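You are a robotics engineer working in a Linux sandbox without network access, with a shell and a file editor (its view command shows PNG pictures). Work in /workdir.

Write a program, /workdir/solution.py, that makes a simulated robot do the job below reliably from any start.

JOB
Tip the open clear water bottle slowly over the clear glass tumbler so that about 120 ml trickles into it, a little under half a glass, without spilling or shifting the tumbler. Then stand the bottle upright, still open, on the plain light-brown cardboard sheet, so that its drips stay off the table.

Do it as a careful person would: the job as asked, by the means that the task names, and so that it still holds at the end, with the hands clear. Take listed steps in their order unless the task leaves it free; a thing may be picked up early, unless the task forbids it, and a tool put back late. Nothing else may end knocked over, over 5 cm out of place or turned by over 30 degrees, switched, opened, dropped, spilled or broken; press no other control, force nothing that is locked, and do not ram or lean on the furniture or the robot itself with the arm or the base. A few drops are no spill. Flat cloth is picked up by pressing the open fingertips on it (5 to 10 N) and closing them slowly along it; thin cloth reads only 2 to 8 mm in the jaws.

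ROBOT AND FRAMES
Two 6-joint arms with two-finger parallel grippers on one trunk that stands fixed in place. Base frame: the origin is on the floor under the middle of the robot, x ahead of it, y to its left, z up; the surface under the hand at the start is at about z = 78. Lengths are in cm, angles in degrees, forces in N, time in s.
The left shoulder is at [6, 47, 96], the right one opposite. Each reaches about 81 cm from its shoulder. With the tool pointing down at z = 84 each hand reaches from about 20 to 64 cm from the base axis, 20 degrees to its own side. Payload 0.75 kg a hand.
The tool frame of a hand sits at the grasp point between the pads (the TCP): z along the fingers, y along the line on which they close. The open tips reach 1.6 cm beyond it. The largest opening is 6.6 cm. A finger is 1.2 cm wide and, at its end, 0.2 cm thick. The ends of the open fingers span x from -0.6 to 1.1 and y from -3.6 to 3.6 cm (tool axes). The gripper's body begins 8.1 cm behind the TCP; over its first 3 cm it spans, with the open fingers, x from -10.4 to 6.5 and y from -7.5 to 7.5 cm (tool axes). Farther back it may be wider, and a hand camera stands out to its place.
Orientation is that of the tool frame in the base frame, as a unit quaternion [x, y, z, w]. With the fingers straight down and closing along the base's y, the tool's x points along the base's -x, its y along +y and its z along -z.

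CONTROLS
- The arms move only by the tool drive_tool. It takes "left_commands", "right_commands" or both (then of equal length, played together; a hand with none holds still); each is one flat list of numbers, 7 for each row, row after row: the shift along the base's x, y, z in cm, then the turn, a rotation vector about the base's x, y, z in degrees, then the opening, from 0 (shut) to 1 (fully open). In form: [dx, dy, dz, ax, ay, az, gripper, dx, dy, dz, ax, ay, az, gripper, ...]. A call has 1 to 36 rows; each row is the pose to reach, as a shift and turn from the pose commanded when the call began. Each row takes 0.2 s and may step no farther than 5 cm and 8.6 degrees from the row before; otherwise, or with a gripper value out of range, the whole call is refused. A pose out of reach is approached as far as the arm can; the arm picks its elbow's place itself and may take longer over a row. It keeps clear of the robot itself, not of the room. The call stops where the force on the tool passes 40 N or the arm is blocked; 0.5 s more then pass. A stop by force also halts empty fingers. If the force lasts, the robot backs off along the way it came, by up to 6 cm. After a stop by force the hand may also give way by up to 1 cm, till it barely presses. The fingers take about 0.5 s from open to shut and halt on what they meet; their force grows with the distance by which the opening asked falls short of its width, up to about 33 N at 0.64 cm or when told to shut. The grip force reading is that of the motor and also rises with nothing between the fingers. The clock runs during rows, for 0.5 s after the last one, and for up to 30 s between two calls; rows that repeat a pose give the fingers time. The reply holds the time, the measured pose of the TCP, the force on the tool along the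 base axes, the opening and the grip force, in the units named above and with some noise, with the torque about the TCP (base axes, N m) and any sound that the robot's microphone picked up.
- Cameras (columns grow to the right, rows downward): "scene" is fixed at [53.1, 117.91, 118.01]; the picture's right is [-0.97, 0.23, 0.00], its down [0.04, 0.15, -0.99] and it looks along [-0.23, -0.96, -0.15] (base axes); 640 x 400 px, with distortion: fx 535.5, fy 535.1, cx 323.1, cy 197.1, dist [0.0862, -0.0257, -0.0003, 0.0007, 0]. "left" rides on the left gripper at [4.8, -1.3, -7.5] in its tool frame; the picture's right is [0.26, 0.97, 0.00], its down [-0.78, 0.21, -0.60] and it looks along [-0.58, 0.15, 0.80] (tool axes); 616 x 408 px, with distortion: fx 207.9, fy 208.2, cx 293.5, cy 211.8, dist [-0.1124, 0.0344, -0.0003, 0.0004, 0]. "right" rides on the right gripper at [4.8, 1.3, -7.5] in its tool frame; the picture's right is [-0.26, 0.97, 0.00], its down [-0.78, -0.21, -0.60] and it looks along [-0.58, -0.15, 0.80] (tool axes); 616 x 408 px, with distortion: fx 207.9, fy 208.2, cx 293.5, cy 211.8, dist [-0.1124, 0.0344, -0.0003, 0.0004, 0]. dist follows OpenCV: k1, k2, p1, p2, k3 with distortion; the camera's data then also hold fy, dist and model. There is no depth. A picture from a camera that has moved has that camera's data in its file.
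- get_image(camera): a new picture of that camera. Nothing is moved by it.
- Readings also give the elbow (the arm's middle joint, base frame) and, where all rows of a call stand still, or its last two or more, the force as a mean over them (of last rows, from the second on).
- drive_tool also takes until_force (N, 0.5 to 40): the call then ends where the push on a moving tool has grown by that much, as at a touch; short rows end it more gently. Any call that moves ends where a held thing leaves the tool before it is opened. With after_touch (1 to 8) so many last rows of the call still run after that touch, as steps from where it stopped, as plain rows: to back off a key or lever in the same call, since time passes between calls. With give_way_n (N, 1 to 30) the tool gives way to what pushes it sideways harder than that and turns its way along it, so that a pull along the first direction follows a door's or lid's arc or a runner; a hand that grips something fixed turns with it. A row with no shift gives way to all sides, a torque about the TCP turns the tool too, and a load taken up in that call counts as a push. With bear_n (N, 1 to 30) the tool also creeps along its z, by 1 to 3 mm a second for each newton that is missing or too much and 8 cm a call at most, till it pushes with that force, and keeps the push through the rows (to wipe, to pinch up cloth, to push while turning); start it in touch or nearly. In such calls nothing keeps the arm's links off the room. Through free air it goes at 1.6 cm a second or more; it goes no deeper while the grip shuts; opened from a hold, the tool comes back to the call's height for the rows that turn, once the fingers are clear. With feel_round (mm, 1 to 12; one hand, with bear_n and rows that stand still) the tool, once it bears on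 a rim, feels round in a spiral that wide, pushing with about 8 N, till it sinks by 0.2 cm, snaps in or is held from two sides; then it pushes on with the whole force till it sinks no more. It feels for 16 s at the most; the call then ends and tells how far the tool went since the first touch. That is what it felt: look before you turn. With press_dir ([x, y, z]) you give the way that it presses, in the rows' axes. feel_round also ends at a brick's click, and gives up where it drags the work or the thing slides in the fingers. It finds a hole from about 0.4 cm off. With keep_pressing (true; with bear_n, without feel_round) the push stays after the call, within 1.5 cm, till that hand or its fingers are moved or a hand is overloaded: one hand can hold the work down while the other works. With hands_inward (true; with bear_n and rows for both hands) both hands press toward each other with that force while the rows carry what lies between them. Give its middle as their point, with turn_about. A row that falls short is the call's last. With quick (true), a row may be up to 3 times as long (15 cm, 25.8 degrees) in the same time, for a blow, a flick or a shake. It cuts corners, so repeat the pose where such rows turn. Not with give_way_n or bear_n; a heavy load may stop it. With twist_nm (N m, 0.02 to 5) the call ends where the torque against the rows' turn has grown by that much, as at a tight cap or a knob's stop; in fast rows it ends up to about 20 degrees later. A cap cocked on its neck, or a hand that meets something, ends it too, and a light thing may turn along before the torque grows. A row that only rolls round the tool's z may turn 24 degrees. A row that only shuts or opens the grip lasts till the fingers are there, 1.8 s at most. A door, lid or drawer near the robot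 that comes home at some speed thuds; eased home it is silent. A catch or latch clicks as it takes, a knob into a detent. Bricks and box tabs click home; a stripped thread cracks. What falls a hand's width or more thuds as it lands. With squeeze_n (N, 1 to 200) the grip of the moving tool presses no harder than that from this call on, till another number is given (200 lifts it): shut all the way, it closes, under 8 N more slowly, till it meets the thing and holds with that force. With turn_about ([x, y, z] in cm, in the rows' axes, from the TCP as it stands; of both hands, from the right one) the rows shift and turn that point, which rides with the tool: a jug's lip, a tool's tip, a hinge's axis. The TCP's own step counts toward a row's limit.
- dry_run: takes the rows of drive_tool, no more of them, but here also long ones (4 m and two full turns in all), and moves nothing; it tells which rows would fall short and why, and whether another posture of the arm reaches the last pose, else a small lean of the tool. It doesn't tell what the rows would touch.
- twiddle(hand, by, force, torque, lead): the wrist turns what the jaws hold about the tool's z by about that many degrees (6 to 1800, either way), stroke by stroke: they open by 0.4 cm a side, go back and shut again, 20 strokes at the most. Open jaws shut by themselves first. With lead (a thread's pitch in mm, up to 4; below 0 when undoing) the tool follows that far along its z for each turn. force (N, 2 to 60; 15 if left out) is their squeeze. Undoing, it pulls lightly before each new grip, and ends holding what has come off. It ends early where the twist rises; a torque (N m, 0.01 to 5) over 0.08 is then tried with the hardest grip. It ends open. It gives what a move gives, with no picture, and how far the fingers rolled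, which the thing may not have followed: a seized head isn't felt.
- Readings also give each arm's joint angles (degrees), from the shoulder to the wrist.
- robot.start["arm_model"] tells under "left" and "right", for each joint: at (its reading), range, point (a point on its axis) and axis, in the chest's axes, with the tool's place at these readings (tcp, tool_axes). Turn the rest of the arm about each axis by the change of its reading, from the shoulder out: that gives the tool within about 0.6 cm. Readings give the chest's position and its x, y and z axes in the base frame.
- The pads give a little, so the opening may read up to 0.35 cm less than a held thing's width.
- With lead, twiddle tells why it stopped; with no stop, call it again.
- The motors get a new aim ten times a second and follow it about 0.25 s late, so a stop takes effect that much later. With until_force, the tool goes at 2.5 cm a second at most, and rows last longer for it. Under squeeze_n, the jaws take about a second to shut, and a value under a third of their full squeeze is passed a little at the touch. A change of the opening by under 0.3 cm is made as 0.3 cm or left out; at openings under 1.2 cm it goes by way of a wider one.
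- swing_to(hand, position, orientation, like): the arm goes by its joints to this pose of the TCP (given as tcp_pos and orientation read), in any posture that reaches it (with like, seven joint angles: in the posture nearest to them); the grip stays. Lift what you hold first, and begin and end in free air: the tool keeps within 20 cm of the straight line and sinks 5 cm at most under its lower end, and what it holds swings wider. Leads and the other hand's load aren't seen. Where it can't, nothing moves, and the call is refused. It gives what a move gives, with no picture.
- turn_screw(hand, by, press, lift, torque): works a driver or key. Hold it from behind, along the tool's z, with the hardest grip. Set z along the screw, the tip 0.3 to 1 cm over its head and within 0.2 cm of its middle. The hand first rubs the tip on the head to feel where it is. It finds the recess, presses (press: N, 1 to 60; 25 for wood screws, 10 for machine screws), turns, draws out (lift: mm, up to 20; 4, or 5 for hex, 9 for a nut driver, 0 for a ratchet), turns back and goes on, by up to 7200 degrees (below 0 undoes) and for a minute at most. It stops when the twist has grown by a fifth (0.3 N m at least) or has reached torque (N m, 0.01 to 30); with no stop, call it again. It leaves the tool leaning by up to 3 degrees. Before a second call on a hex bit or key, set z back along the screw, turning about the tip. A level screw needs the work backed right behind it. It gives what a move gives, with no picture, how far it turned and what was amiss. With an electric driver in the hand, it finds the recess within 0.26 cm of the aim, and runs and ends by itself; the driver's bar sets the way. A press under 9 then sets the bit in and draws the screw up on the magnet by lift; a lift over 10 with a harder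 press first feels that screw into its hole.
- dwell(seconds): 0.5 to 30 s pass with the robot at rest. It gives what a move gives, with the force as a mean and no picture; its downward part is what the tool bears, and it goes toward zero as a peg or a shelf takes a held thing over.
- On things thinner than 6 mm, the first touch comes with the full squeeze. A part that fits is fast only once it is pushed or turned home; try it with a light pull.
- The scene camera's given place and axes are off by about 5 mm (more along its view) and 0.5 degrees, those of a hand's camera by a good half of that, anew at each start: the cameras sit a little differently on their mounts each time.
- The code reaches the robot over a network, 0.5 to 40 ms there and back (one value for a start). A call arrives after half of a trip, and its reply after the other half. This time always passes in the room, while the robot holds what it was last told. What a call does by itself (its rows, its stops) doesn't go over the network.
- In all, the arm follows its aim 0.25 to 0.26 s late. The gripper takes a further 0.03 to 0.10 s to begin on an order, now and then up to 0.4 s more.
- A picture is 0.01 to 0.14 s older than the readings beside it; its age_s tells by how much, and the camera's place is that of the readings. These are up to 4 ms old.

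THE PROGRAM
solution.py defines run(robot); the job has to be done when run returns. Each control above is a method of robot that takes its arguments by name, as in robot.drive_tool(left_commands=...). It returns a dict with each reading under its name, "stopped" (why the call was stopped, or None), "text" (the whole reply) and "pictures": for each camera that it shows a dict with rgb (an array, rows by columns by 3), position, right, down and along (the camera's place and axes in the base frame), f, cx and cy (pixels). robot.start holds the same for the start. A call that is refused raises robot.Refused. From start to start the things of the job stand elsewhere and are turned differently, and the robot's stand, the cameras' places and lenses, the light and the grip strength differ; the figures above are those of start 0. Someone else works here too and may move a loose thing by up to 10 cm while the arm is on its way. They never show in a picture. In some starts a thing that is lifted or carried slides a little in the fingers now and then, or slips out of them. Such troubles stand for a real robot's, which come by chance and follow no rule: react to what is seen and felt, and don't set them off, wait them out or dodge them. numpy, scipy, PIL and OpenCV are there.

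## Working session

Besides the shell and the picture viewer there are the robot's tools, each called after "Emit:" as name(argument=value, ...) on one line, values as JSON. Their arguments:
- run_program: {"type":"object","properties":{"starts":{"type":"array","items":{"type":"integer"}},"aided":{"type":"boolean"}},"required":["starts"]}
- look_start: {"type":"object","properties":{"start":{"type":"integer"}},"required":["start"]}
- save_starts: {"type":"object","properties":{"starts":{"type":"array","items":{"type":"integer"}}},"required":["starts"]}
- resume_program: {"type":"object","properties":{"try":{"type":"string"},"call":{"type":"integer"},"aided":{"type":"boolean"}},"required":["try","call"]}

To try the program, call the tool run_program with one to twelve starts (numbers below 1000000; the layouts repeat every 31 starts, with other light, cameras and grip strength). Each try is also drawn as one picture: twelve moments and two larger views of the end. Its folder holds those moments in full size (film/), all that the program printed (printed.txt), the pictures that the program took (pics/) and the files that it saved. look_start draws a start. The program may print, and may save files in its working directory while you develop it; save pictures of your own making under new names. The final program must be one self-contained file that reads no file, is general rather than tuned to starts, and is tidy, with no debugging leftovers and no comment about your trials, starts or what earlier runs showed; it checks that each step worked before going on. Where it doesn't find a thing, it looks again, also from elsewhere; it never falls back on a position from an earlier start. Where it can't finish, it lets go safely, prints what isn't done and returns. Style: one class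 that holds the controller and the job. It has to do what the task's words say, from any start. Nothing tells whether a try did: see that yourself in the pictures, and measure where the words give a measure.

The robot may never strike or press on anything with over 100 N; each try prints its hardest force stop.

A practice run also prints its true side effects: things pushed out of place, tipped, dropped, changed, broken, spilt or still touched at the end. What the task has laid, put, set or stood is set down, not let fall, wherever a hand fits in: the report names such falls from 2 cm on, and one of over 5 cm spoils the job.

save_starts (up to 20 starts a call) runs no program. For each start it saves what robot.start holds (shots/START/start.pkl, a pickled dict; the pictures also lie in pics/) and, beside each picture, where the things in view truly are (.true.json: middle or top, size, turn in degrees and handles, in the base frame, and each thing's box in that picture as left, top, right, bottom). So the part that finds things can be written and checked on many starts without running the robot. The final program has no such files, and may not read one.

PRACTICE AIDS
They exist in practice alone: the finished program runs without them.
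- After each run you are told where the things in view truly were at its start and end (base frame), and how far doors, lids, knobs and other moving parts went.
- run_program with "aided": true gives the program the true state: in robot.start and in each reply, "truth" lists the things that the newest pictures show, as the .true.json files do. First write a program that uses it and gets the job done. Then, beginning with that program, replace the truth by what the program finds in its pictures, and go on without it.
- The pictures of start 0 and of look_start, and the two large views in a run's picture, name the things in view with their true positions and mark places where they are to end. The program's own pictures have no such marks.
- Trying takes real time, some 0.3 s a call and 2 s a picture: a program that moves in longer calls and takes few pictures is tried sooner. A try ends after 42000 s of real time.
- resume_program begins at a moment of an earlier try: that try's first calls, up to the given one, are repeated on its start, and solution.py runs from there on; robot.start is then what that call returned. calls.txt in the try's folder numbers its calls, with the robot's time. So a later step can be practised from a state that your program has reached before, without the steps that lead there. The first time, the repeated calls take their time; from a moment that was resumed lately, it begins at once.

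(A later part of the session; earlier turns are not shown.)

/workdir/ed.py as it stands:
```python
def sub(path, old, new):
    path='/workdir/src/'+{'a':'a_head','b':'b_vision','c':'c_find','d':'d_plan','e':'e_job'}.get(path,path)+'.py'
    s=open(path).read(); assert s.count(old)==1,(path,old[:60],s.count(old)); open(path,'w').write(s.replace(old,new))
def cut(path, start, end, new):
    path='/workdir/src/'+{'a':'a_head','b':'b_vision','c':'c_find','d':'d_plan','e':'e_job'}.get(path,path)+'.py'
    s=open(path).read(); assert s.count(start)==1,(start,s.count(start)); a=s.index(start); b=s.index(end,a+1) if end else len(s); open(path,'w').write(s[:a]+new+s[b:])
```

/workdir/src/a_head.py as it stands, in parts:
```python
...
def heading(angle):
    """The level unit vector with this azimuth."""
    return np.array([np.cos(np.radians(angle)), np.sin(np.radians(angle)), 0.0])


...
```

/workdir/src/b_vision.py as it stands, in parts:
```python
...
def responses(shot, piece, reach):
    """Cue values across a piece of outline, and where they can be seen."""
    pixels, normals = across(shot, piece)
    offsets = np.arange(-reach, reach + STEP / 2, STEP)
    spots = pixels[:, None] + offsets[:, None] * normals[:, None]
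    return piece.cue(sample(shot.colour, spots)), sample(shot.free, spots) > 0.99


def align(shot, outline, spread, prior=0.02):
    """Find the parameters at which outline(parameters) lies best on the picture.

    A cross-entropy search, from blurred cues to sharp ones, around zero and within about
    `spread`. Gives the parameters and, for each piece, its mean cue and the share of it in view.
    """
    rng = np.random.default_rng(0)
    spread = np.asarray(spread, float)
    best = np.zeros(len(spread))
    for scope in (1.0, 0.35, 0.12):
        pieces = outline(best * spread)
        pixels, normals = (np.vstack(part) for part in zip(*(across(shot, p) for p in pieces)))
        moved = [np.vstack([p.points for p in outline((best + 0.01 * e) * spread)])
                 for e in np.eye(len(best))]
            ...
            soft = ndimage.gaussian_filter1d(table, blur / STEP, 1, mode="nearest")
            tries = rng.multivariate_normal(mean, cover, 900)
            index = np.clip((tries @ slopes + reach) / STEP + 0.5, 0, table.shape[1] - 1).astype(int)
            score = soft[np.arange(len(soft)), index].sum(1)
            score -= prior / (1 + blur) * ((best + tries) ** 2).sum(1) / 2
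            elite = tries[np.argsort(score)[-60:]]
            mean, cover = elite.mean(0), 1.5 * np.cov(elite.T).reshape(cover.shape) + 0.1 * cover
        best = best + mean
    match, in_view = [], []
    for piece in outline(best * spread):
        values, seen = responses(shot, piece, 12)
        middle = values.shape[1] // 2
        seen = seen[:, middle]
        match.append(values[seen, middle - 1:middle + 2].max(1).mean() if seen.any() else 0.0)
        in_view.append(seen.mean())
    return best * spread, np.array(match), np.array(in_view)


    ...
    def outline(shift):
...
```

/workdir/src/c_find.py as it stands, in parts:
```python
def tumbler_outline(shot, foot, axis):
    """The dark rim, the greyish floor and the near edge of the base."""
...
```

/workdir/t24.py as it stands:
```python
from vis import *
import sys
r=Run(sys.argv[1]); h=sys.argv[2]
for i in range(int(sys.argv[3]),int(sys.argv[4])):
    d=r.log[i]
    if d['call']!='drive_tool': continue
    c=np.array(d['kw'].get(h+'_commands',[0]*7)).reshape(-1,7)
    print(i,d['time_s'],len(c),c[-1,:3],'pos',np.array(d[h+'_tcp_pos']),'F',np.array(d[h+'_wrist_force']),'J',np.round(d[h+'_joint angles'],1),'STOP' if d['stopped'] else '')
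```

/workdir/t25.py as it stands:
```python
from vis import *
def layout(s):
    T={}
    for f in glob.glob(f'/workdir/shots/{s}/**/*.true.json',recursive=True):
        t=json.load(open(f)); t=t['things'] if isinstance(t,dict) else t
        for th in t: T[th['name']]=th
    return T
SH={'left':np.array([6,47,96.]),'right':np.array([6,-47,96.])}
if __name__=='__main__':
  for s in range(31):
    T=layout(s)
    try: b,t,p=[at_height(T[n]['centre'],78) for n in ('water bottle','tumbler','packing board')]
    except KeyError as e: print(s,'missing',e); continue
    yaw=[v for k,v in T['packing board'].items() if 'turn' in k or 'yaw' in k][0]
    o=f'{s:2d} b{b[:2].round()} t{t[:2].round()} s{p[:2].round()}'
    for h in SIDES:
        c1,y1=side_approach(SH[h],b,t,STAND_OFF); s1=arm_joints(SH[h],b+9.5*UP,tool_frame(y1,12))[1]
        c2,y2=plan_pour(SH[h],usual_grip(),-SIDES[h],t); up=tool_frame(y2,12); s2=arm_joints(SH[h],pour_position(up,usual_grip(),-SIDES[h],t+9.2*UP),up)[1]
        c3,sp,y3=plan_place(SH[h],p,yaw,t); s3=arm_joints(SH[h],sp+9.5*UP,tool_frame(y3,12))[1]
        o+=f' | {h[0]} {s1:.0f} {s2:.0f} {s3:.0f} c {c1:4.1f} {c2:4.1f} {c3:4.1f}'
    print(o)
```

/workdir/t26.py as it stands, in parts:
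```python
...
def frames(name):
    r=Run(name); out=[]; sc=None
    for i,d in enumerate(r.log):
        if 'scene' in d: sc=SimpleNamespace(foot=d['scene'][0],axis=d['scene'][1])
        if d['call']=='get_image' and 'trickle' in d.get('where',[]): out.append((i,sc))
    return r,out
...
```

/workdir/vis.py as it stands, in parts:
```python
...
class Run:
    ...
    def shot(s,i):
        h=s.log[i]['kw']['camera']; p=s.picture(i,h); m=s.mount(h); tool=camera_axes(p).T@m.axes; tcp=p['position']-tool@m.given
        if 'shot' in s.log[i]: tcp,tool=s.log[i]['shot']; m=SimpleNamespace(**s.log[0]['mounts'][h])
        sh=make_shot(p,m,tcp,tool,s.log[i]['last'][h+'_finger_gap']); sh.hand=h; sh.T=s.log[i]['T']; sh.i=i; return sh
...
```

```bash
cd /workdir && echo 9; python3 t24.py 017_start9 left 34 46; echo 5; python3 t24.py 017_start5 left 36 46;  python3 t24.py 017_start5 left 62 90; python3 t24.py 017_start5 left 107 118; echo 2;  python3 t24.py 017_start2 right 27 38; echo 16;  python3 t24.py 016_start2 right 27 42; python3 t25.py | head -40
```

```text
9
34 37.0 4 [ 1.33 -1.69  0.32] pos [51.7  -7.72 87.39] F [-12.6  16.1   5.4] J [ 50.   53.2   0.   73.2  -0.8 -24.8   1.2] 
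36 38.2 3 [ 1.21 -1.43 -0.01] pos [52.82 -9.13 87.44] F [-14.3  16.5   5.7] J [ 50.   56.3   0.   66.2  -1.4 -20.4   1.8] 
38 39.9 4 [0. 0. 0.] pos [52.8  -9.24 87.41] F [-12.8  15.6   4.8] J [ 50.1  56.4   0.   65.9  -1.4 -20.1   2.1] 
40 42.2 8 [-2.56  3.07  2.  ] pos [50.34 -6.27 87.5 ] F [ 10.4 -15.4  -6.3] J [ 50.1  49.2   0.   79.8  -1.3 -25.4   2. ] 
41 43.3 3 [-0.16  0.2   1.97] pos [50.13 -5.88 87.49] F [ 14.9 -18.1 -14.7] J [ 50.1  48.4   0.   81.2  -0.7 -25.5   1.7] 
42 44.4 3 [ 0.05 -0.18  1.98] pos [50.24 -6.04 89.28] F [ 12.9 -15.1 -13.3] J [ 50.1  47.    0.   81.3  -0.8 -25.8   1.5] 
44 45.5 2 [-0.04  0.06 -0.5 ] pos [50.22 -5.99 89.5 ] F [ 11.7 -15.6 -11.4] J [ 50.1  46.9   0.   81.6  -0.8 -27.1   1.5] 
45 46.5 2 [-0.02  0.01 -0.5 ] pos [50.17 -5.95 89.54] F [  9.5 -13.7  -8.8] J [ 50.1  46.9   0.   81.9  -0.9 -27.7   1.5] 
5
37 41.9 4 [ 1.52 -1.37  0.11] pos [56.64 -3.03 86.87] F [-13.5  14.1   4.6] J [ 44.4  53.2   0.   73.3  -2.3 -23.5  -1.3] 
39 43.7 4 [0. 0. 0.] pos [56.63 -3.08 86.83] F [-12.2  13.5   4.6] J [ 44.5  53.2   0.   73.1  -2.1 -23.1  -1.8] 
41 46.0 8 [-1.05  3.86  2.  ] pos [54.91 -0.04 87.09] F [ 11.1 -17.   -7.4] J [ 43.   47.2   0.   84.2  -6.8 -26.9   2.7] 
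42 47.1 3 [-0.21  0.24  1.81] pos [55.02  0.92 87.09] F [ 15.8 -15.8 -14. ] J [ 42.5  46.5   0.   86.   -4.9 -28.    0.4] 
43 48.2 3 [-0.34 -0.74  1.81] pos [55.06  0.69 88.43] F [  4.9  -4.3 -13.8] J [ 42.6  45.3   0.   86.   -5.5 -28.1   1.5] 
45 49.5 3 [ 0.63 -0.62  0.12] pos [55.48  0.15 88.3 ] F [  0.1   2.2 -14.2] J [ 42.7  45.1   0.   82.6  -7.5 -19.4   3.8] 
62 68.3 2 [0. 0. 1.] pos [56.82 -0.47 87.39] F [  7.3  -9.  -13.9] J [ 42.7  47.2   0.   72.6 -57.9  -1.5  54.5] 
63 69.4 3 [-0.71  0.7   0.3 ] pos [56.28 -0.01 87.77] F [  6.4 -10.9 -13. ] J [ 42.7  45.5   0.   74.8 -64.1  -1.5  60.4] 
64 70.9 3 [-0.88  0.95  0.23] pos [55.38  0.98 88.07] F [ 10.  -15.1  -9. ] J [ 42.5  42.8   0.   79.6 -29.   -3.4  25.1] 
65 72.0 3 [-1.14  0.97  0.33] pos [54.43  2.01 88.55] F [ 13.9 -13.9  -6.1] J [ 42.5  40.    0.   84.3 -12.2  -5.5   9.4] 
66 73.3 4 [-2.77  2.51  0.99] pos [51.61  4.36 90.04] F [ 11.2 -11.6  -7.3] J [42.6 32.7  0.  95.2 -9.3 -9.4  6. ] 
67 74.5 3 [-1.41  1.37 -0.  ] pos [50.07  5.68 90.11] F [ 10.7 -12.3  -6.3] J [ 42.3  29.6   0.  100.3 -13.9 -10.8  10.2] 
68 76.0 9 [ 0.    0.   22.49] pos [49.97  5.76 96.65] F [ 4.7  1.5 -5.7] J [ 42.7  22.3   0.   98.  -48.6  -1.8  45.4] 
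69 76.8 7 [ 0.27  0.02 15.97] pos [49.97  5.79 97.09] F [ 4.3  0.8 -5. ] J [ 42.7  21.9   0.   97.8 -54.1  -1.6  51. ] 
70 77.5 7 [ 0.29 -0.   15.54] pos [49.92  5.78 97.48] F [ 5.6 -2.7 -4.9] J [ 42.7  21.5   0.   97.8 -58.9  -1.6  55.9] 
71 78.3 7 [ 0.35  0.01 15.15] pos [49.92  5.75 97.59] F [ 2.9  0.1 -4. ] J [ 42.7  21.4   0.   97.8 -64.8  -1.6  61.7] 
72 80.6 7 [ 0.    0.   15.05] pos [ 50.68   5.26 112.75] F [-0.3  0.9 -7.7] J [  42.4   15.3    0.    76.6 -175.3  -27.1  172.5] 
73 81.7 12 [-21.44  27.1    1.86] pos [ 46.98   9.76 114.14] F [ 12.7 -11.    3.6] J [  41.4    5.6    0.    84.3 -175.8  -34.3  175.6] 
74 82.4 12 [-19.51  24.89   0.61] pos [ 46.1   11.32 114.29] F [ 11.2 -11.1   4.9] J [  40.6    3.1    0.    86.  -175.5  -37.2  175.5] 
75 83.2 11 [-18.62  23.35   0.45] pos [ 45.02  13.12 114.59] F [ 10.6 -11.9   4. ] J [  39.8    0.     0.    88.3 -175.3  -39.9  175.3] 
76 83.9 11 [-17.54  21.57   0.15] pos [ 43.96  14.77 114.66] F [ 10.  -10.2   4.6] J [  39.    -2.6    0.    90.  -175.3  -43.   175.2] 
77 84.6 10 [-16.47  19.94   0.07] pos [ 42.81  16.45 114.78] F [11.4 -9.   5.3] J [  38.3   -5.4    0.    92.  -175.5  -45.7  175.5] 
78 85.4 9 [-16.32   1.27  -2.05] pos [ 42.68  16.69 114.57] F [ 4.4 -4.6 -1.4] J [  38.1   -5.4    0.    92.  -175.2  -46.7  175.2] 
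79 86.1 9 [-16.19   1.03  -1.85] pos [ 42.67  16.71 114.6 ] F [ 9.4 -9.5  4.7] J [  38.1   -5.5    0.    92.1 -175.2  -46.7  175.2] 
80 86.8 9 [-16.18   1.01  -1.87] pos [ 42.55  16.83 114.46] F [ 5.6 -5.9 -1.6] J [  38.1   -5.5    0.    92.1 -175.2  -47.3  175.2] 
81 87.6 9 [-16.06   0.9   -1.73] pos [ 42.42  16.9  114.32] F [ 2.4 -3.6 -4.6] J [  38.1   -5.5    0.    92.1 -175.2  -48.   175.2] 
84 88.9 6 [-12.93   0.83   2.41] pos [ 42.43  16.94 114.36] F [ 5.2 -4.8 -1.9] J [  38.    -5.6    0.    92.  -175.2  -48.   175.1] 
85 89.6 6 [-12.94   0.79   2.36] pos [ 42.4   16.96 114.47] F [ 6.9 -7.5  0.5] J [  38.    -5.7    0.    92.  -175.2  -48.   175.1] 
86 90.4 6 [-12.91   0.77   2.25] pos [ 42.25  17.15 114.51] F [ 6.2 -7.  -0.3] J [  37.9   -5.9    0.    92.1 -175.2  -48.5  175. ] 
87 91.1 6 [-12.76   0.58   2.21] pos [ 42.21  17.34 114.45] F [ 7.6 -4.6 -1.4] J [  37.9   -6.1    0.    92.1 -175.6  -49.1  175.5] 
108 112.8 3 [ 1.44 -1.07  0.19] pos [56.58 -1.12 87.01] F [-13.6  12.6   5.8] J [ 43.2  50.7   0.   78.1  -2.7 -25.7  -1.1] 
110 114.4 4 [0. 0. 0.] pos [56.68 -1.07 87.02] F [-11.5  11.8   5.2] J [ 43.2  50.8   0.   77.9  -2.6 -25.4  -1.1] 
112 115.7 3 [-1.04  1.71  2.  ] pos [55.61  0.22 87.01] F [ 13.  -15.   -6.7] J [ 42.8  47.7   0.   83.2  -3.9 -26.2  -0.2] 
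113 117.0 4 [-0.14  0.32  2.09] pos [55.22  0.96 87.25] F [ 15.8 -15.3 -15. ] J [ 42.6  46.2   0.   85.7  -3.7 -26.9  -0.1] 
114 118.4 3 [ 0.23 -0.43  1.85] pos [55.48  0.88 88.48] F [  0.8   0.3 -12.3] J [ 42.4  45.5   0.   85.5  -4.2 -27.4   1.1] 
116 119.6 3 [-0.01 -0.29  2.69] pos [55.74  0.57 91.26] F [ -0.5   0.4 -14.8] J [ 42.6  42.6   0.   84.4  -3.9 -23.5   0.9] 
2
28 31.6 4 [ 0.71  1.94 -0.  ] pos [53.86  8.89 87.72] F [-15.8 -16.5   6.8] J [ 42.6  60.4   0.   57.3 -62.3 -29.9  55. ] 
30 33.6 4 [0. 0. 0.] pos [53.81  9.04 87.71] F [-10.4 -11.5   6.8] J [ 42.7  60.6   0.   57.  -62.3 -29.9  55.1] 
32 37.8 15 [-3.46 -7.22  2.  ] pos [50.24  1.99 87.77] F [13.  14.  -8.5] J [ 39.3  47.1   0.   84.5 -51.5 -39.2  39.5] 
33 38.9 3 [-0.29 -0.05  1.32] pos [49.97  1.62 87.76] F [ 15.   13.  -14.7] J [ 39.3  46.3   0.   86.1 -50.5 -39.2  37.7] 
34 40.0 3 [-0.01  0.32  1.34] pos [49.91  1.8  88.47] F [  5.1   2.5 -13.9] J [ 39.5  45.6   0.   86.1 -50.3 -39.   37.2] 
36 41.3 3 [0.04 0.11 2.72] pos [50.08  1.91 91.11] F [ -0.8  -1.3 -13.4] J [ 39.6  42.3   0.   85.5 -55.4 -35.8  43.3] 
16
27 62.0 2 [ 0.43  0.19 -1.  ] pos [53.82  9.27 89.61] F [-16.9 -18.3   2.9] J [ 43.   58.4   0.   56.7 -67.7 -27.8  60.7] 
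28 62.9 2 [ 0.03 -0.22 -1.  ] pos [53.96  9.16 88.92] F [-1.6 -1.   2.2] J [ 42.9  59.2   0.   56.6 -65.8 -27.9  58.5] 
29 63.8 2 [-0.11 -0.11 -1.  ] pos [53.92  9.06 88.24] F [3.  3.9 0.4] J [ 42.9  59.9   0.   57.  -63.6 -28.5  56. ] 
30 64.8 2 [-0.07 -0.01 -0.63] pos [53.87  8.99 87.7 ] F [3.3 4.2 2.3] J [ 42.8  60.2   0.   57.4 -62.  -28.9  54.3] 
31 65.7 2 [-0.  -0.  -0.7] pos [53.9   8.98 87.69] F [-8.6 -7.9  8. ] J [ 42.8  60.4   0.   57.4 -60.9 -29.4  53.3] 
32 66.6 2 [0. 0. 1.] pos [53.87  8.97 87.68] F [0.7 2.6 0.1] J [ 42.7  60.4   0.   57.4 -61.7 -29.4  54.1] 
33 67.7 3 [-1.46 -1.36  0.6 ] pos [52.55  7.58 87.66] F [16.2 16.3 -5.9] J [ 42.6  56.2   0.   65.7 -56.5 -31.1  48.1] 
34 68.9 3 [-1.46 -1.36  0.6 ] pos [51.05  6.16 87.6 ] F [15.6 15.8 -8. ] J [ 42.6  52.3   0.   73.6 -52.4 -32.9  43.1] 
35 70.0 3 [-1.46 -1.36  0.6 ] pos [49.54  4.78 87.62] F [ 15.1  15.4 -11.8] J [ 42.6  48.7   0.   80.5 -49.5 -34.5  39.3] 
36 71.1 3 [0.  0.  2.5] pos [49.41  4.73 89.05] F [ 12.1  10.6 -15.4] J [ 42.6  46.6   0.   81.1 -52.2 -33.3  42.8] 
37 72.2 3 [0.  0.  2.5] pos [49.4   4.75 91.29] F [  7.1   6.3 -14.8] J [ 42.6  43.9   0.   81.1 -56.1 -31.6  47.3] 
39 73.4 3 [ 2.    2.   -1.68] pos [51.36  6.66 92.5 ] F [-15.2 -14.8   0.8] J [ 42.8  47.8   0.   72.1 -59.8 -30.   51.8] 
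40 74.5 3 [ 2.  2. -2.] pos [53.41  8.63 90.36] F [-16.3 -17.9   2.9] J [ 42.8  55.8   0.   60.4 -65.8 -28.2  58.7] 
41 75.5 2 [ 0.44  0.42 -1.  ] pos [53.89  9.08 89.39] F [-16.6 -18.7   4.4] J [ 42.8  58.4   0.   57.2 -66.8 -27.9  59.8] 
 0 b[46. 10.] t[34. 26.] s[ 36. -24.] | l 39 26 54 c  3.5  0.0  3.0 | r 51 58 26 c  0.5 24.0  1.4
 1 b[50. -1.] t[52. 15.] s[ 43. -24.] | l 48 41 54 c  0.1  0.0  4.7 | r 44 57 29 c  0.0 14.4  0.3
 2 b[53.  9.] t[41. 12.] s[ 37. -28.] | l 47 36 57 c 15.3  0.0  7.8 | r 55 49 24 c  8.3  0.1  2.0
 3 b[53. -7.] t[36.  8.] s[ 36. -28.] | l 56 34 59 c  5.2  0.0 20.5 | r 43 48 25 c  0.0  0.0  2.7
 4 b[31.  2.] t[53.  9.] s[ 35. -25.] | l 36 46 54 c  0.2  0.0  3.5 | r 38 53 25 c  0.1  3.3  2.1
 5 b[56. -1.] t[43. 28.] s[ 34. -14.] | l 51 28 48 c  0.6  0.0  0.0 | r 49 63 28 c  0.1 151.8  0.3
 6 b[48.  5.] t[33. 15.] s[ 36. -20.] | l 46 28 52 c  3.3  0.0  1.2 | r 48 48 28 c  0.0  0.1  0.8
 7 b[46. -3.] t[32.  9.] s[ 36. -28.] | l 51 32 56 c  3.3  0.0  6.0 | r 40 47 24 c  0.0  0.0  2.2
 8 b[50.  8.] t[58. 22.] s[ 35. -15.] | l 39 43 49 c  0.0  0.0  0.1 | r 51 67 29 c  0.7 267.5  0.3
 9 b[52. -9.] t[60. 14.] s[ 33. -18.] | l 53 48 49 c  1.5  0.0  0.5 | r 40 61 27 c  0.0 99.6  1.1
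10 b[ 52. -11.] t[49.  9.] s[ 38. -31.] | l 57 43 58 c  4.4  0.0 13.2 | r 39 50 25 c  0.0  0.4  2.2
11 b[25.  5.] t[26. 20.] s[ 31. -16.] | l 31 27 48 c 11.1  0.0  0.0 | r 38 49 28 c  0.1  0.3  0.9
12 b[39.  7.] t[62.  9.] s[ 43. -17.] | l 37 49 52 c  0.2  0.1  1.3 | r 44 58 32 c  0.0 27.6  0.2
13 b[47. 14.] t[33. 12.] s[ 35. -24.] | l 37 30 54 c  1.5  0.0  3.0 | r 55 49 25 c  6.1  0.0  1.8
14 b[50.  2.] t[33. 11.] s[ 34. -14.] | l 47 31 49 c  2.0  0.0  0.3 | r 47 48 29 c  0.0  0.0  0.3
15 b[42. -3.] t[37. 15.] s[ 34. -24.] | l 46 31 53 c  1.9  0.0  2.4 | r 40 49 25 c  0.1  0.2  1.9
16 b[55.  6.] t[54. 18.] s[ 39. -25.] | l 51 42 54 c  7.3  0.0  4.6 | r 53 60 27 c  1.5 78.4  0.9
17 b[28.  2.] t[48. 15.] s[ 32. -24.] | l 35 39 53 c  0.3  0.0  2.2 | r 36 55 25 c  0.2  7.4  2.6
18 b[48. -5.] t[52. 11.] s[ 37. -24.] | l 49 44 54 c  0.3  0.0  3.4 | r 40 53 26 c  0.0  4.3  1.4
19 b[45.  8.] t[38. 23.] s[ 32. -11.] | l 43 27 44 c  4.9  0.0  0.0 | r 48 56 30 c  0.0 11.6  0.2
20 b[42.  2.] t[30.  6.] s[ 32. -30.] | l 44 33 56 c  9.3  0.0  6.2 | r 45 44 21 c  0.2  0.0  5.8
21 b[35.  8.] t[50. 12.] s[ 42. -24.] | l 33 41 54 c  0.5  0.0  4.7 | r 43 53 28 c  0.0  4.0  0.5
22 b[50.  4.] t[33.  8.] s[ 34. -21.] | l 46 34 51 c  0.2  0.0  1.5 | r 48 46 26 c  0.0  0.0  1.3
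23 b[61. -4.] t[41. 22.] s[ 42. -13.] | l 56 29 48 c  3.9  0.0  0.3 | r 50 57 32 c  0.5 16.2  0.1
24 b[33. 13.] t[50. 10.] s[ 37. -14.] | l 29 43 49 c  2.7  0.0  0.2 | r 46 51 30 c  0.0  1.7  0.2
25 b[49.  0.] t[28. 14.] s[ 34. -11.] | l 48 26 47 c  0.2  0.0  0.1 | r 45 48 31 c  0.0  0.0  0.2
26 b[35. 10.] t[41. 26.] s[ 42. -22.] | l 32 28 53 c  5.6  0.0  3.8 | r 45 61 29 c  0.0 87.3  0.2
27 b[ 46. -12.] t[53.  5.] s[ 33. -33.] | l 52 48 58 c  1.1  0.0 16.7 | r 38 50 20 c  0.2  0.3  6.5
28 b[55. -6.] t[52.  7.] s[ 40. -20.] | l 56 46 52 c 15.4  0.0  2.1 | r 45 50 29 c  0.0  0.8  0.3
29 b[33. 10.] t[43. 24.] s[ 39. -20.] | l 28 30 51 c  5.1  0.0  1.8 | r 44 60 28 c  0.0 72.2  0.5
30 b[29. -2.] t[47. 17.] s[ 35. -29.] | l 37 36 55 c  0.1  0.0  5.8 | r 35 56 24 c  0.3 10.3  2.8
```

```bash
cd /workdir && cat tq.py; cat dev3.py; echo 13; python3 t24.py 013_start2 right 28 48; echo 14; python3 t24.py 014_start2 right 0 30 | cut -c1-170; echo 15; python3 t24.py 015_start2 right 0 40| cut -c1-170
```

```text
import pickle,numpy as np,sys
from scipy.spatial.transform import Rotation as Rot
d=pickle.load(open('shots/1/start.pkl','rb'))
def jac(h,q):
    m=d['arm_model'][h]; R=np.eye(3); t=np.zeros(3); ax=[];pt=[]
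    for a,p,q0,qi in zip(m['axis'],m['point'],m['at'],q):
        a=np.array(a);p=np.array(p)
        if not a.any(): continue
        ax.append(R@a); pt.append(R@p+t)
        Q=Rot.from_rotvec(a*np.radians(qi-q0)).as_matrix(); t=t+R@(p-Q@p); R=R@Q
    tcp=R@m['tcp']+t
    return np.array([np.r_[np.cross(a,(tcp-p)/100),a] for a,p in zip(ax,pt)])
if __name__=='__main__':
  for f in ['004_start1','005_start1']:
    L=pickle.load(open(f'runs/{f}/log.pkl','rb'))
    for i,r in enumerate(L):
        if 'time_s' in r and i<66 and (f[2]=='5' or i%4==1):
            h='right'; print(i,r[h+'_wrist_force'],np.round(jac(h,r[h+'_joint angles'])@np.r_[r[h+'_wrist_force'],r[h+'_moment']],2))
def job(r):
    import pickle
    M={"at": [50.06, 6.46, 0.0, 78.3, 0.1, 95.71, 49.95], "point": [[6.0, -47.0, -4.81], [6.0, -47.0, 0.0], [6.0, -47.0, 0.0], [11.97, -39.88, 29.14], [24.75, -24.61, 30.96], [31.15, -16.97, 31.88], [31.08, -17.02, 21.4]], "axis": [[0.0, 0.0, 1.0], [-0.7667, 0.642, 0.0], [0.0, 0.0, 0.0], [-0.7667, 0.642, 0.0], [0.6393, 0.7635, 0.0913], [-0.7668, 0.6419, 0.0017], [-0.0066, -0.0052, -1.0]]}
    def show(d):
        q=np.array(d['right_joint angles']); ax,pt=joint_lines(M,q); p=np.array(d['right_tcp_pos']); F=np.array(d['right_wrist_force'])
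        tau=(ax*(np.cross((p-pt-[0,0,96])/100,F)+d['right_moment'])).sum(1)
        show.p=p; show.d=d
        return 'z%.1f q%.1f,%.1f t%.0f,%.0f F%.0f%s'%(p[2],q[1],q[3],tau[1],tau[3],np.linalg.norm(F),(d['stopped'] or '')[11:17])
    def go(rows,**k): return show(r.drive_tool(right_commands=np.c_[np.array(rows,float),np.zeros((len(rows),7-len(rows[0])))].ravel().tolist(),**k))
    def lin(v,n,**k): return go(np.arange(1,n+1)[:,None]/n*np.array(v),**k)
    out=heading(43); lin([0,0,0],1); home=show.p.copy(); quat=show.d['right_orientation']
    def back():
        for _ in range(14):
            if np.linalg.norm(show.p-home)<.5: break
            lin(np.clip(home-show.p,-1.,1.),2)
    def swing(v):
        try: return show(r.swing_to(hand='right',position=(show.p+v).tolist(),orientation=quat,like=show.d['right_joint angles']))
        except r.Refused as e: return str(e)[:100]
    def reset():
        for _ in range(14):
            if np.linalg.norm(show.p-home-2*UP)<1.2: break
            lin(np.clip(home+2*UP-show.p,-2.,2.),3)
        back(); lin(-.7*UP,2)
    for up0,step,up,n in [(0,1.5,0,3),(2,1.5,0.,3),(1,2.,.6,3),(2,3,1.,8),(0,6,2,12)]:
        o=[lin(up0*UP,2)]
        for _ in range(7):
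            if (home-show.p)@out>5.5: break
            o.append(lin(up*UP-step*out,n)+' in%.1f'%((home-show.p)@out))
        for _ in range(4):
            if show.p[2]>90.5: break
            o.append('L '+lin(2.5*UP,3))
        print(up0,step,up,n,'tilt',(r.get_image(camera='right'),r.truth['water bottle'].get('tilt'))[1],' | '.join(o)); reset()
def run(robot): dev_run(robot,job)
13
28 33.3 4 [0.72 1.94 0.  ] pos [53.89  8.9  87.66] F [-15.7 -16.7   6.9] J [ 42.7  60.4   0.   57.6 -60.9 -29.5  53.5] 
30 35.3 4 [0. 0. 0.] pos [53.83  9.03 87.61] F [ -9.  -10.4   6.1] J [ 42.8  60.5   0.   57.3 -61.4 -29.4  54. ] 
32 36.8 4 [-0.08  0.15  2.  ] pos [53.78  9.01 87.61] F [ 1.4 -0.3 -4.8] J [ 42.8  60.1   0.   57.1 -65.3 -28.3  57.7] 
33 37.9 3 [-0.05  0.17  1.98] pos [53.6   9.06 87.63] F [  3.3   2.2 -10.8] J [ 42.9  59.7   0.   57.1 -68.1 -27.7  59.7] 
34 39.0 3 [0.12 0.13 1.95] pos [53.77  9.14 88.1 ] F [  4.2   2.  -15.9] J [ 43.   59.6   0.   56.8 -66.6 -27.7  59.1] 
35 40.2 3 [-0.04  0.05  1.48] pos [53.77  9.28 88.35] F [ 11.3  12.5 -21.9] J [ 43.   59.6   0.   56.4 -67.8 -27.7  60. ] 
37 41.7 3 [-0.04 -0.03  2.54] pos [53.69  9.25 88.01] F [ 4.3  4.  -0.5] J [ 43.   59.5   0.   55.7 -73.6 -26.7  66.1] STOP
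38 42.9 3 [-0.01 -0.01  2.73] pos [53.47  9.06 87.65] F [ 13.5  13.9 -13.7] J [ 43.   59.1   0.   56.2 -77.3 -26.5  69.6] 
39 44.1 3 [0.12 0.11 2.94] pos [53.43  8.99 87.65] F [ 13.4  12.2 -23.3] J [ 43.   58.7   0.   56.2 -80.  -25.9  72.7] 
40 45.2 3 [0.13 0.15 2.94] pos [53.69  9.16 88.23] F [ 17.8  15.2 -30. ] J [ 43.1  58.6   0.   55.3 -81.4 -25.3  74.4] 
41 46.2 3 [-0.02  0.05  2.58] pos [53.74  9.25 88.52] F [ 2.3  2.5 -1.4] J [ 43.1  58.6   0.   54.9 -81.6 -25.2  74.5] STOP
42 47.3 3 [-0.05 -0.    2.41] pos [53.55  9.07 87.96] F [ 10.2  10.9 -12.2] J [ 43.1  58.6   0.   55.6 -81.6 -25.2  74.4] 
43 49.0 3 [0.06 0.1  2.74] pos [53.42  9.15 88.06] F [ 2.2  3.3 -0.6] J [ 43.1  58.6   0.   55.8 -80.8 -25.7  73.3] STOP
44 50.2 3 [0.14 0.05 2.69] pos [53.45  9.03 87.8 ] F [ 18.2  15.7 -14.4] J [ 43.1  58.5   0.   56.1 -81.  -25.5  73.6] 
45 51.4 3 [0.12 0.13 2.84] pos [53.35  9.07 87.81] F [ 14.6  15.3 -21.9] J [ 43.1  58.5   0.   56.1 -81.2 -25.7  73.8] 
46 52.5 3 [0.18 0.1  2.84] pos [53.66  9.37 88.89] F [ 14.2  13.8 -27.7] J [ 43.1  58.4   0.   54.4 -83.2 -25.7  76.3] 
47 53.5 3 [-0.01 -0.09  2.73] pos [53.68  9.37 89.05] F [-6.8 -5.3  1.5] J [ 43.1  58.4   0.   54.4 -83.2 -25.7  76. ] STOP
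14
1 36.0 1 [0. 0. 0.] pos [53.82  9.07 87.62] F [-9.6 -9.6  5.8] J [ 42.8  60.6   0.   57.2 -61.4 -29.4  54. ] 
2 39.4 14 [0. 0. 7.] pos [53.64  8.79 87.67] F [ 14.5  12.3 -24.4] J [ 42.7  58.9   0.   57.1 -74.  -26.9  67.3] 
3 40.8 14 [0. 0. 7.] pos [53.69  8.8  87.71] F [ 4.8  5.7 -1.7] J [ 42.7  58.9   0.   56.5 -76.9 -26.4  70.1] STOP
4 44.1 14 [0. 0. 7.] pos [53.39  8.45 87.71] F [ 13.5  11.7 -24.5] J [ 42.7  57.5   0.   55.8 -93.1 -25.7  88.5] 
5 45.1 2 [ 0.43  0.62 -0.09] pos [53.95  9.17 90.01] F [  0.8   1.3 -12.9] J [ 42.8  57.4   0.   52.3 -96.6 -25.6  92.4] 
6 46.0 2 [-0.13 -0.1  -1.  ] pos [53.95  9.29 90.29] F [ 20.   17.4 -14.4] J [ 42.9  57.4   0.   52.5 -93.7 -25.6  89.1] 
7 47.0 2 [-0.13 -0.22 -1.  ] pos [53.65  9.06 89.42] F [ 18.8  16.6 -14.7] J [ 42.9  57.3   0.   54.5 -89.6 -25.6  84.5] 
8 47.9 2 [ 0.17  0.01 -1.  ] pos [53.72  9.09 89.57] F [-4.9 -6.  -3.6] J [ 42.9  57.3   0.   54.5 -88.2 -25.6  83.1] 
9 48.8 2 [ 0.1  -0.02 -1.  ] pos [53.87  9.16 89.99] F [-14.7 -14.5   3.9] J [ 42.8  57.3   0.   54.3 -86.3 -25.6  80.9] 
10 49.8 2 [-0.05 -0.09 -1.  ] pos [54.06  9.19 90.  ] F [1.1 2.7 1.1] J [ 42.8  57.6   0.   54.3 -83.7 -25.6  77.9] 
11 50.7 2 [-0.24 -0.12 -1.  ] pos [53.92  8.94 89.07] F [2.5 3.5 0.2] J [ 42.8  57.9   0.   55.6 -80.1 -25.7  74. ] 
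12 51.6 2 [-0.1   0.13 -1.  ] pos [53.87  8.89 87.83] F [-0.5  1.3  0.9] J [ 42.8  59.    0.   55.9 -77.6 -25.7  71.3] 
13 52.9 4 [0. 0. 7.] pos [53.45  8.62 87.77] F [ 12.   10.1 -24.5] J [ 42.8  57.9   0.   54.9 -93.8 -25.6  89.5] 
14 54.0 4 [0. 0. 7.] pos [53.6   8.76 88.32] F [6. 4. 0.] J [  42.8   57.9    0.    53.  -100.9  -26.1   96.9] STOP
15 55.4 4 [0. 0. 7.] pos [53.38  8.41 88.05] F [ 16.   13.4 -25.5] J [  42.8   57.8    0.    50.5 -116.4  -28.4  114.8] 
16 56.3 2 [ 0.44  0.66 -0.43] pos [54.07  9.11 90.72] F [ -1.5  -1.7 -12.6] J [  42.8   57.7    0.    46.6 -118.9  -28.9  117.6] 
17 57.2 2 [-0.25 -0.04 -1.  ] pos [53.87  9.32 90.68] F [ 21.4  17.9 -10.7] J [  43.    57.7    0.    47.2 -116.6  -28.5  114.9] 
18 58.1 2 [-0.05 -0.25 -1.  ] pos [53.64  9.19 89.92] F [ 20.1  16.9 -11.9] J [  43.    57.7    0.    48.9 -113.2  -28.   111.1] 
19 59.2 2 [ 0.18 -0.12 -1.  ] pos [53.63  9.15 89.73] F [14.4 12.2 -7.7] J [  43.    57.7    0.    49.7 -110.6  -27.5  108.1] 
20 60.1 2 [ 0.19 -0.08 -1.  ] pos [53.8   8.99 89.63] F [ 6.1  5.  -3.6] J [  42.7   57.6    0.    50.2 -108.3  -27.2  105.5] 
21 61.0 2 [ 0.02  0.08 -1.  ] pos [53.92  9.05 89.81] F [-8.9 -7.7  2.9] J [  42.7   57.7    0.    50.2 -106.9  -27.   103.9] 
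22 62.0 2 [-0.1   0.02 -1.  ] pos [53.96  9.05 88.73] F [-7.4 -7.8  2.8] J [  42.7   58.8    0.    50.2 -104.9  -26.6  101.7] 
23 62.9 2 [-0.14  0.02 -1.  ] pos [54.    9.06 88.22] F [3.4 0.9 0.8] J [  42.7   59.3    0.    50.5 -102.3  -26.2   98.8] 
24 63.8 2 [-0.18  0.01 -0.6 ] pos [53.88  8.97 87.73] F [4.3 1.9 0.6] J [ 42.7  59.3   0.   51.5 -99.7 -25.9  96. ] 
25 64.8 2 [0. 0. 7.] pos [53.63  8.62 87.99] F [  9.2   8.7 -20.6] J [  42.7   58.6    0.    49.5 -115.2  -28.1  113.6] 
26 65.8 2 [0. 0. 7.] pos [53.79  8.87 89.96] F [5.2 3.7 0.5] J [  42.8   58.5    0.    44.6 -125.9  -32.   125.5] STOP
27 66.7 2 [0. 0. 7.] pos [53.76  8.73 92.01] F [  3.3   3.  -14.4] J [  42.7   58.4    0.    38.9 -136.3  -38.1  138.7] 
28 67.7 2 [ 0.06  0.34 -1.  ] pos [53.9   8.88 92.57] F [-6.3 -5.6 -8.2] J [  42.8   58.4    0.    38.1 -136.4  -38.   138.6] 
29 68.6 2 [-0.08  0.19 -1.  ] pos [53.95  9.18 92.99] F [12.5 10.3 -3.3] J [  42.9   58.4    0.    38.1 -135.2  -37.   137.2] 
15
1 36.0 1 [0. 0. 0.] pos [53.85  9.05 87.61] F [-9.1 -9.1  6. ] J [ 42.8  60.6   0.   57.2 -61.4 -29.4  54. ] 
2 37.0 2 [0. 0. 0.] pos [53.86  9.05 87.61] F [-9.  -8.7  5.9] J [ 42.8  60.6   0.   57.2 -61.4 -29.4  53.9] 
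3 38.1 3 [-1.1  -1.02  0.  ] pos [53.1   8.17 87.65] F [16.6 16.7 -0.4] J [ 42.7  58.2   0.   62.6 -56.  -31.3  47.8] 
4 39.2 3 [-1.1  -1.02  0.  ] pos [52.07  7.12 87.62] F [16.  16.5 -0.5] J [ 42.6  55.3   0.   68.7 -51.9 -33.3  42.8] 
5 40.4 3 [-1.1  -1.02  0.  ] pos [51.05  6.11 87.61] F [15.8 15.2 -0.1] J [ 42.6  52.8   0.   74.1 -48.6 -34.9  38.9] 
6 41.5 3 [-1.1  -1.02  0.  ] pos [49.96  5.11 87.63] F [15.  14.3 -1.3] J [ 42.6  50.4   0.   79.3 -45.7 -36.9  35.3] 
7 42.6 3 [0.  0.  2.5] pos [49.49  4.78 87.63] F [ 11.   10.9 -10.2] J [ 42.6  48.9   0.   80.6 -48.8 -35.2  38.4] 
8 43.8 3 [0.  0.  2.5] pos [49.5   4.8  89.07] F [ 12.4  11.7 -14.8] J [ 42.6  46.8   0.   80.7 -52.3 -33.3  42.9] 
9 44.9 3 [0.  0.  2.5] pos [49.49  4.79 90.99] F [  3.9   1.6 -14. ] J [ 42.6  44.4   0.   80.7 -56.3 -31.4  47.6] Traceback (most recent call last):
  File "/workdir/t24.py", line 5, in <module>
    d=r.log[i]
      ~~~~~^^^
IndexError: list index out of range
```

```bash
cd /workdir && python3 - <<'E'
from ed import *
sub('b','''    match, in_view = [], []
    for piece in outline(best * spread):
        values, seen = responses(shot, piece, 12)
        middle = values.shape[1] // 2
        seen = seen[:, middle]
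        match.append(values[seen, middle - 1:middle + 2].max(1).mean() if seen.any() else 0.0)
        in_view.append(seen.mean())
    return best * spread, np.array(match), np.array(in_view)
''','''    return (best * spread, *rate_outline(shot, outline(best * spread)))
''')
sub('b','''def align(shot''','''def rate_outline(shot, pieces):
    """For each piece of an outline, its mean cue and the share of it that is in view."""
    match, in_view = [], []
    for piece in pieces:
        values, seen = responses(shot, piece, 12)
        middle = values.shape[1] // 2
        seen = seen[:, middle]
        match.append(values[seen, middle - 1:middle + 2].max(1).mean() if seen.any() else 0.0)
        in_view.append(seen.mean())
    return np.array(match), np.array(in_view)


def align(shot''')
sub('b','''    `spread`. Gives the parameters and, for each piece, its mean cue and the share of it in view.
''','''    `spread`. Gives the parameters and the outline's rating there.
''')
E
cat > t29.py <<'E'
from t26 import *
for name in sys.argv[1:]:
    r,fr=frames(name); o=[]
    for i,t in fr[::5]:
        sh=r.shot(i); m=rate_outline(sh,tumbler_outline(sh,t.foot,t.axis))[0]; o.append('%d/%d'%(m[0]*100,m[2]*100))
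    sh=r.shot(fr[0][0]); t=fr[0][1]
    mv=[rate_outline(sh,tumbler_outline(sh,t.foot+d*heading(a),t.axis))[0] for d in (1,3) for a in (0,90,180,270)]
    print(name[4:],' '.join(o),'| moved',' '.join('%d/%d'%(m[0]*100,m[2]*100) for m in mv))
E
python3 t29.py 017_start0 017_start1 017_start2 017_start3 017_start5 013_start4; grep "  tilt" runs/017_start1/say.txt | sed -n '9,16p' | cut -c1-200 | sed 's/free.*vol//'
```

```text
start0 23/54 24/54 22/55 22/55 21/54 19/54 14/55 16/54 19/54 14/55 | moved 8/36 9/30 7/27 11/21 9/20 13/25 5/4 9/7
start1 15/53 15/52 14/53 17/52 16/48 13/52 11/46 | moved 19/31 8/22 7/24 10/13 2/18 8/18 4/14 14/3
start2 36/51 33/52 35/52 29/50 19/51 19/50 13/51 14/53 13/52 11/52 | moved 15/36 10/26 8/23 16/43 6/14 4/9 5/7 7/18
start3 35/53 33/55 34/57 33/55 27/55 22/55 23/55 14/54 11/55 10/55 9/56 | moved 8/39 9/29 12/8 7/36 2/7 6/14 7/8 8/25
start5 19/47 18/49 22/48 22/48 18/47 16/48 14/49 14/50 11/49 13/48 9/48 | moved 7/31 3/36 11/21 11/10 5/14 8/15 5/8 4/2
start4 24/51 22/50 21/50 20/51 19/51 18/50 14/51 12/50 11/51 10/50 | moved 5/27 12/29 10/13 15/16 10/10 8/13 13/2 6/9
[95 78.8]   tilt 71.2 (72) wet 0.001 level 1.20 False  0 rate 0.0 lip [1.26 0.67 5.66] off [-0.87  0.67  0.3 ]
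[97 79.6]   tilt 72.6 (73) wet 0.003 level 1.20 False  0 rate 0.0 lip [1.17 0.67 5.41] off [-0.89  0.68  0.33]
[99 80.4]   tilt 73.3 (74) wet 0.002 level 1.20 False  0 rate 0.0 lip [1.08 0.72 5.25] off [-0.93  0.71  0.31]
[101 81.2]   tilt 73.9 (75) wet 0.002 level 1.20 False  0 rate 0.0 lip [1.12 0.7  5.05] off [-0.89  0.68  0.22]
[103 82.0]   tilt 74.4 (75) wet 0.000 level 1.20 False  0 rate 0.0 lip [1.17 0.69 4.9 ] off [-0.85  0.64  0.11]
[105 82.8]   tilt 74.8 (75) wet 0.001 level 1.20 False  0 rate 0.0 lip [1.05 0.71 4.92] off [-0.88  0.67  0.27]
[138 116.2]   tilt 59.7 (61) wet 0.000 level 1.20 False  0 rate 0.0 lip [2.11 0.8  7.74] off [-0.83  0.64  0.1 ]
[140 117.2]   tilt 61.2 (62) wet 0.001 level 1.20 False  0 rate 0.0 lip [2.08 0.61 7.46] off [-0.85  0.67  0.11]
```

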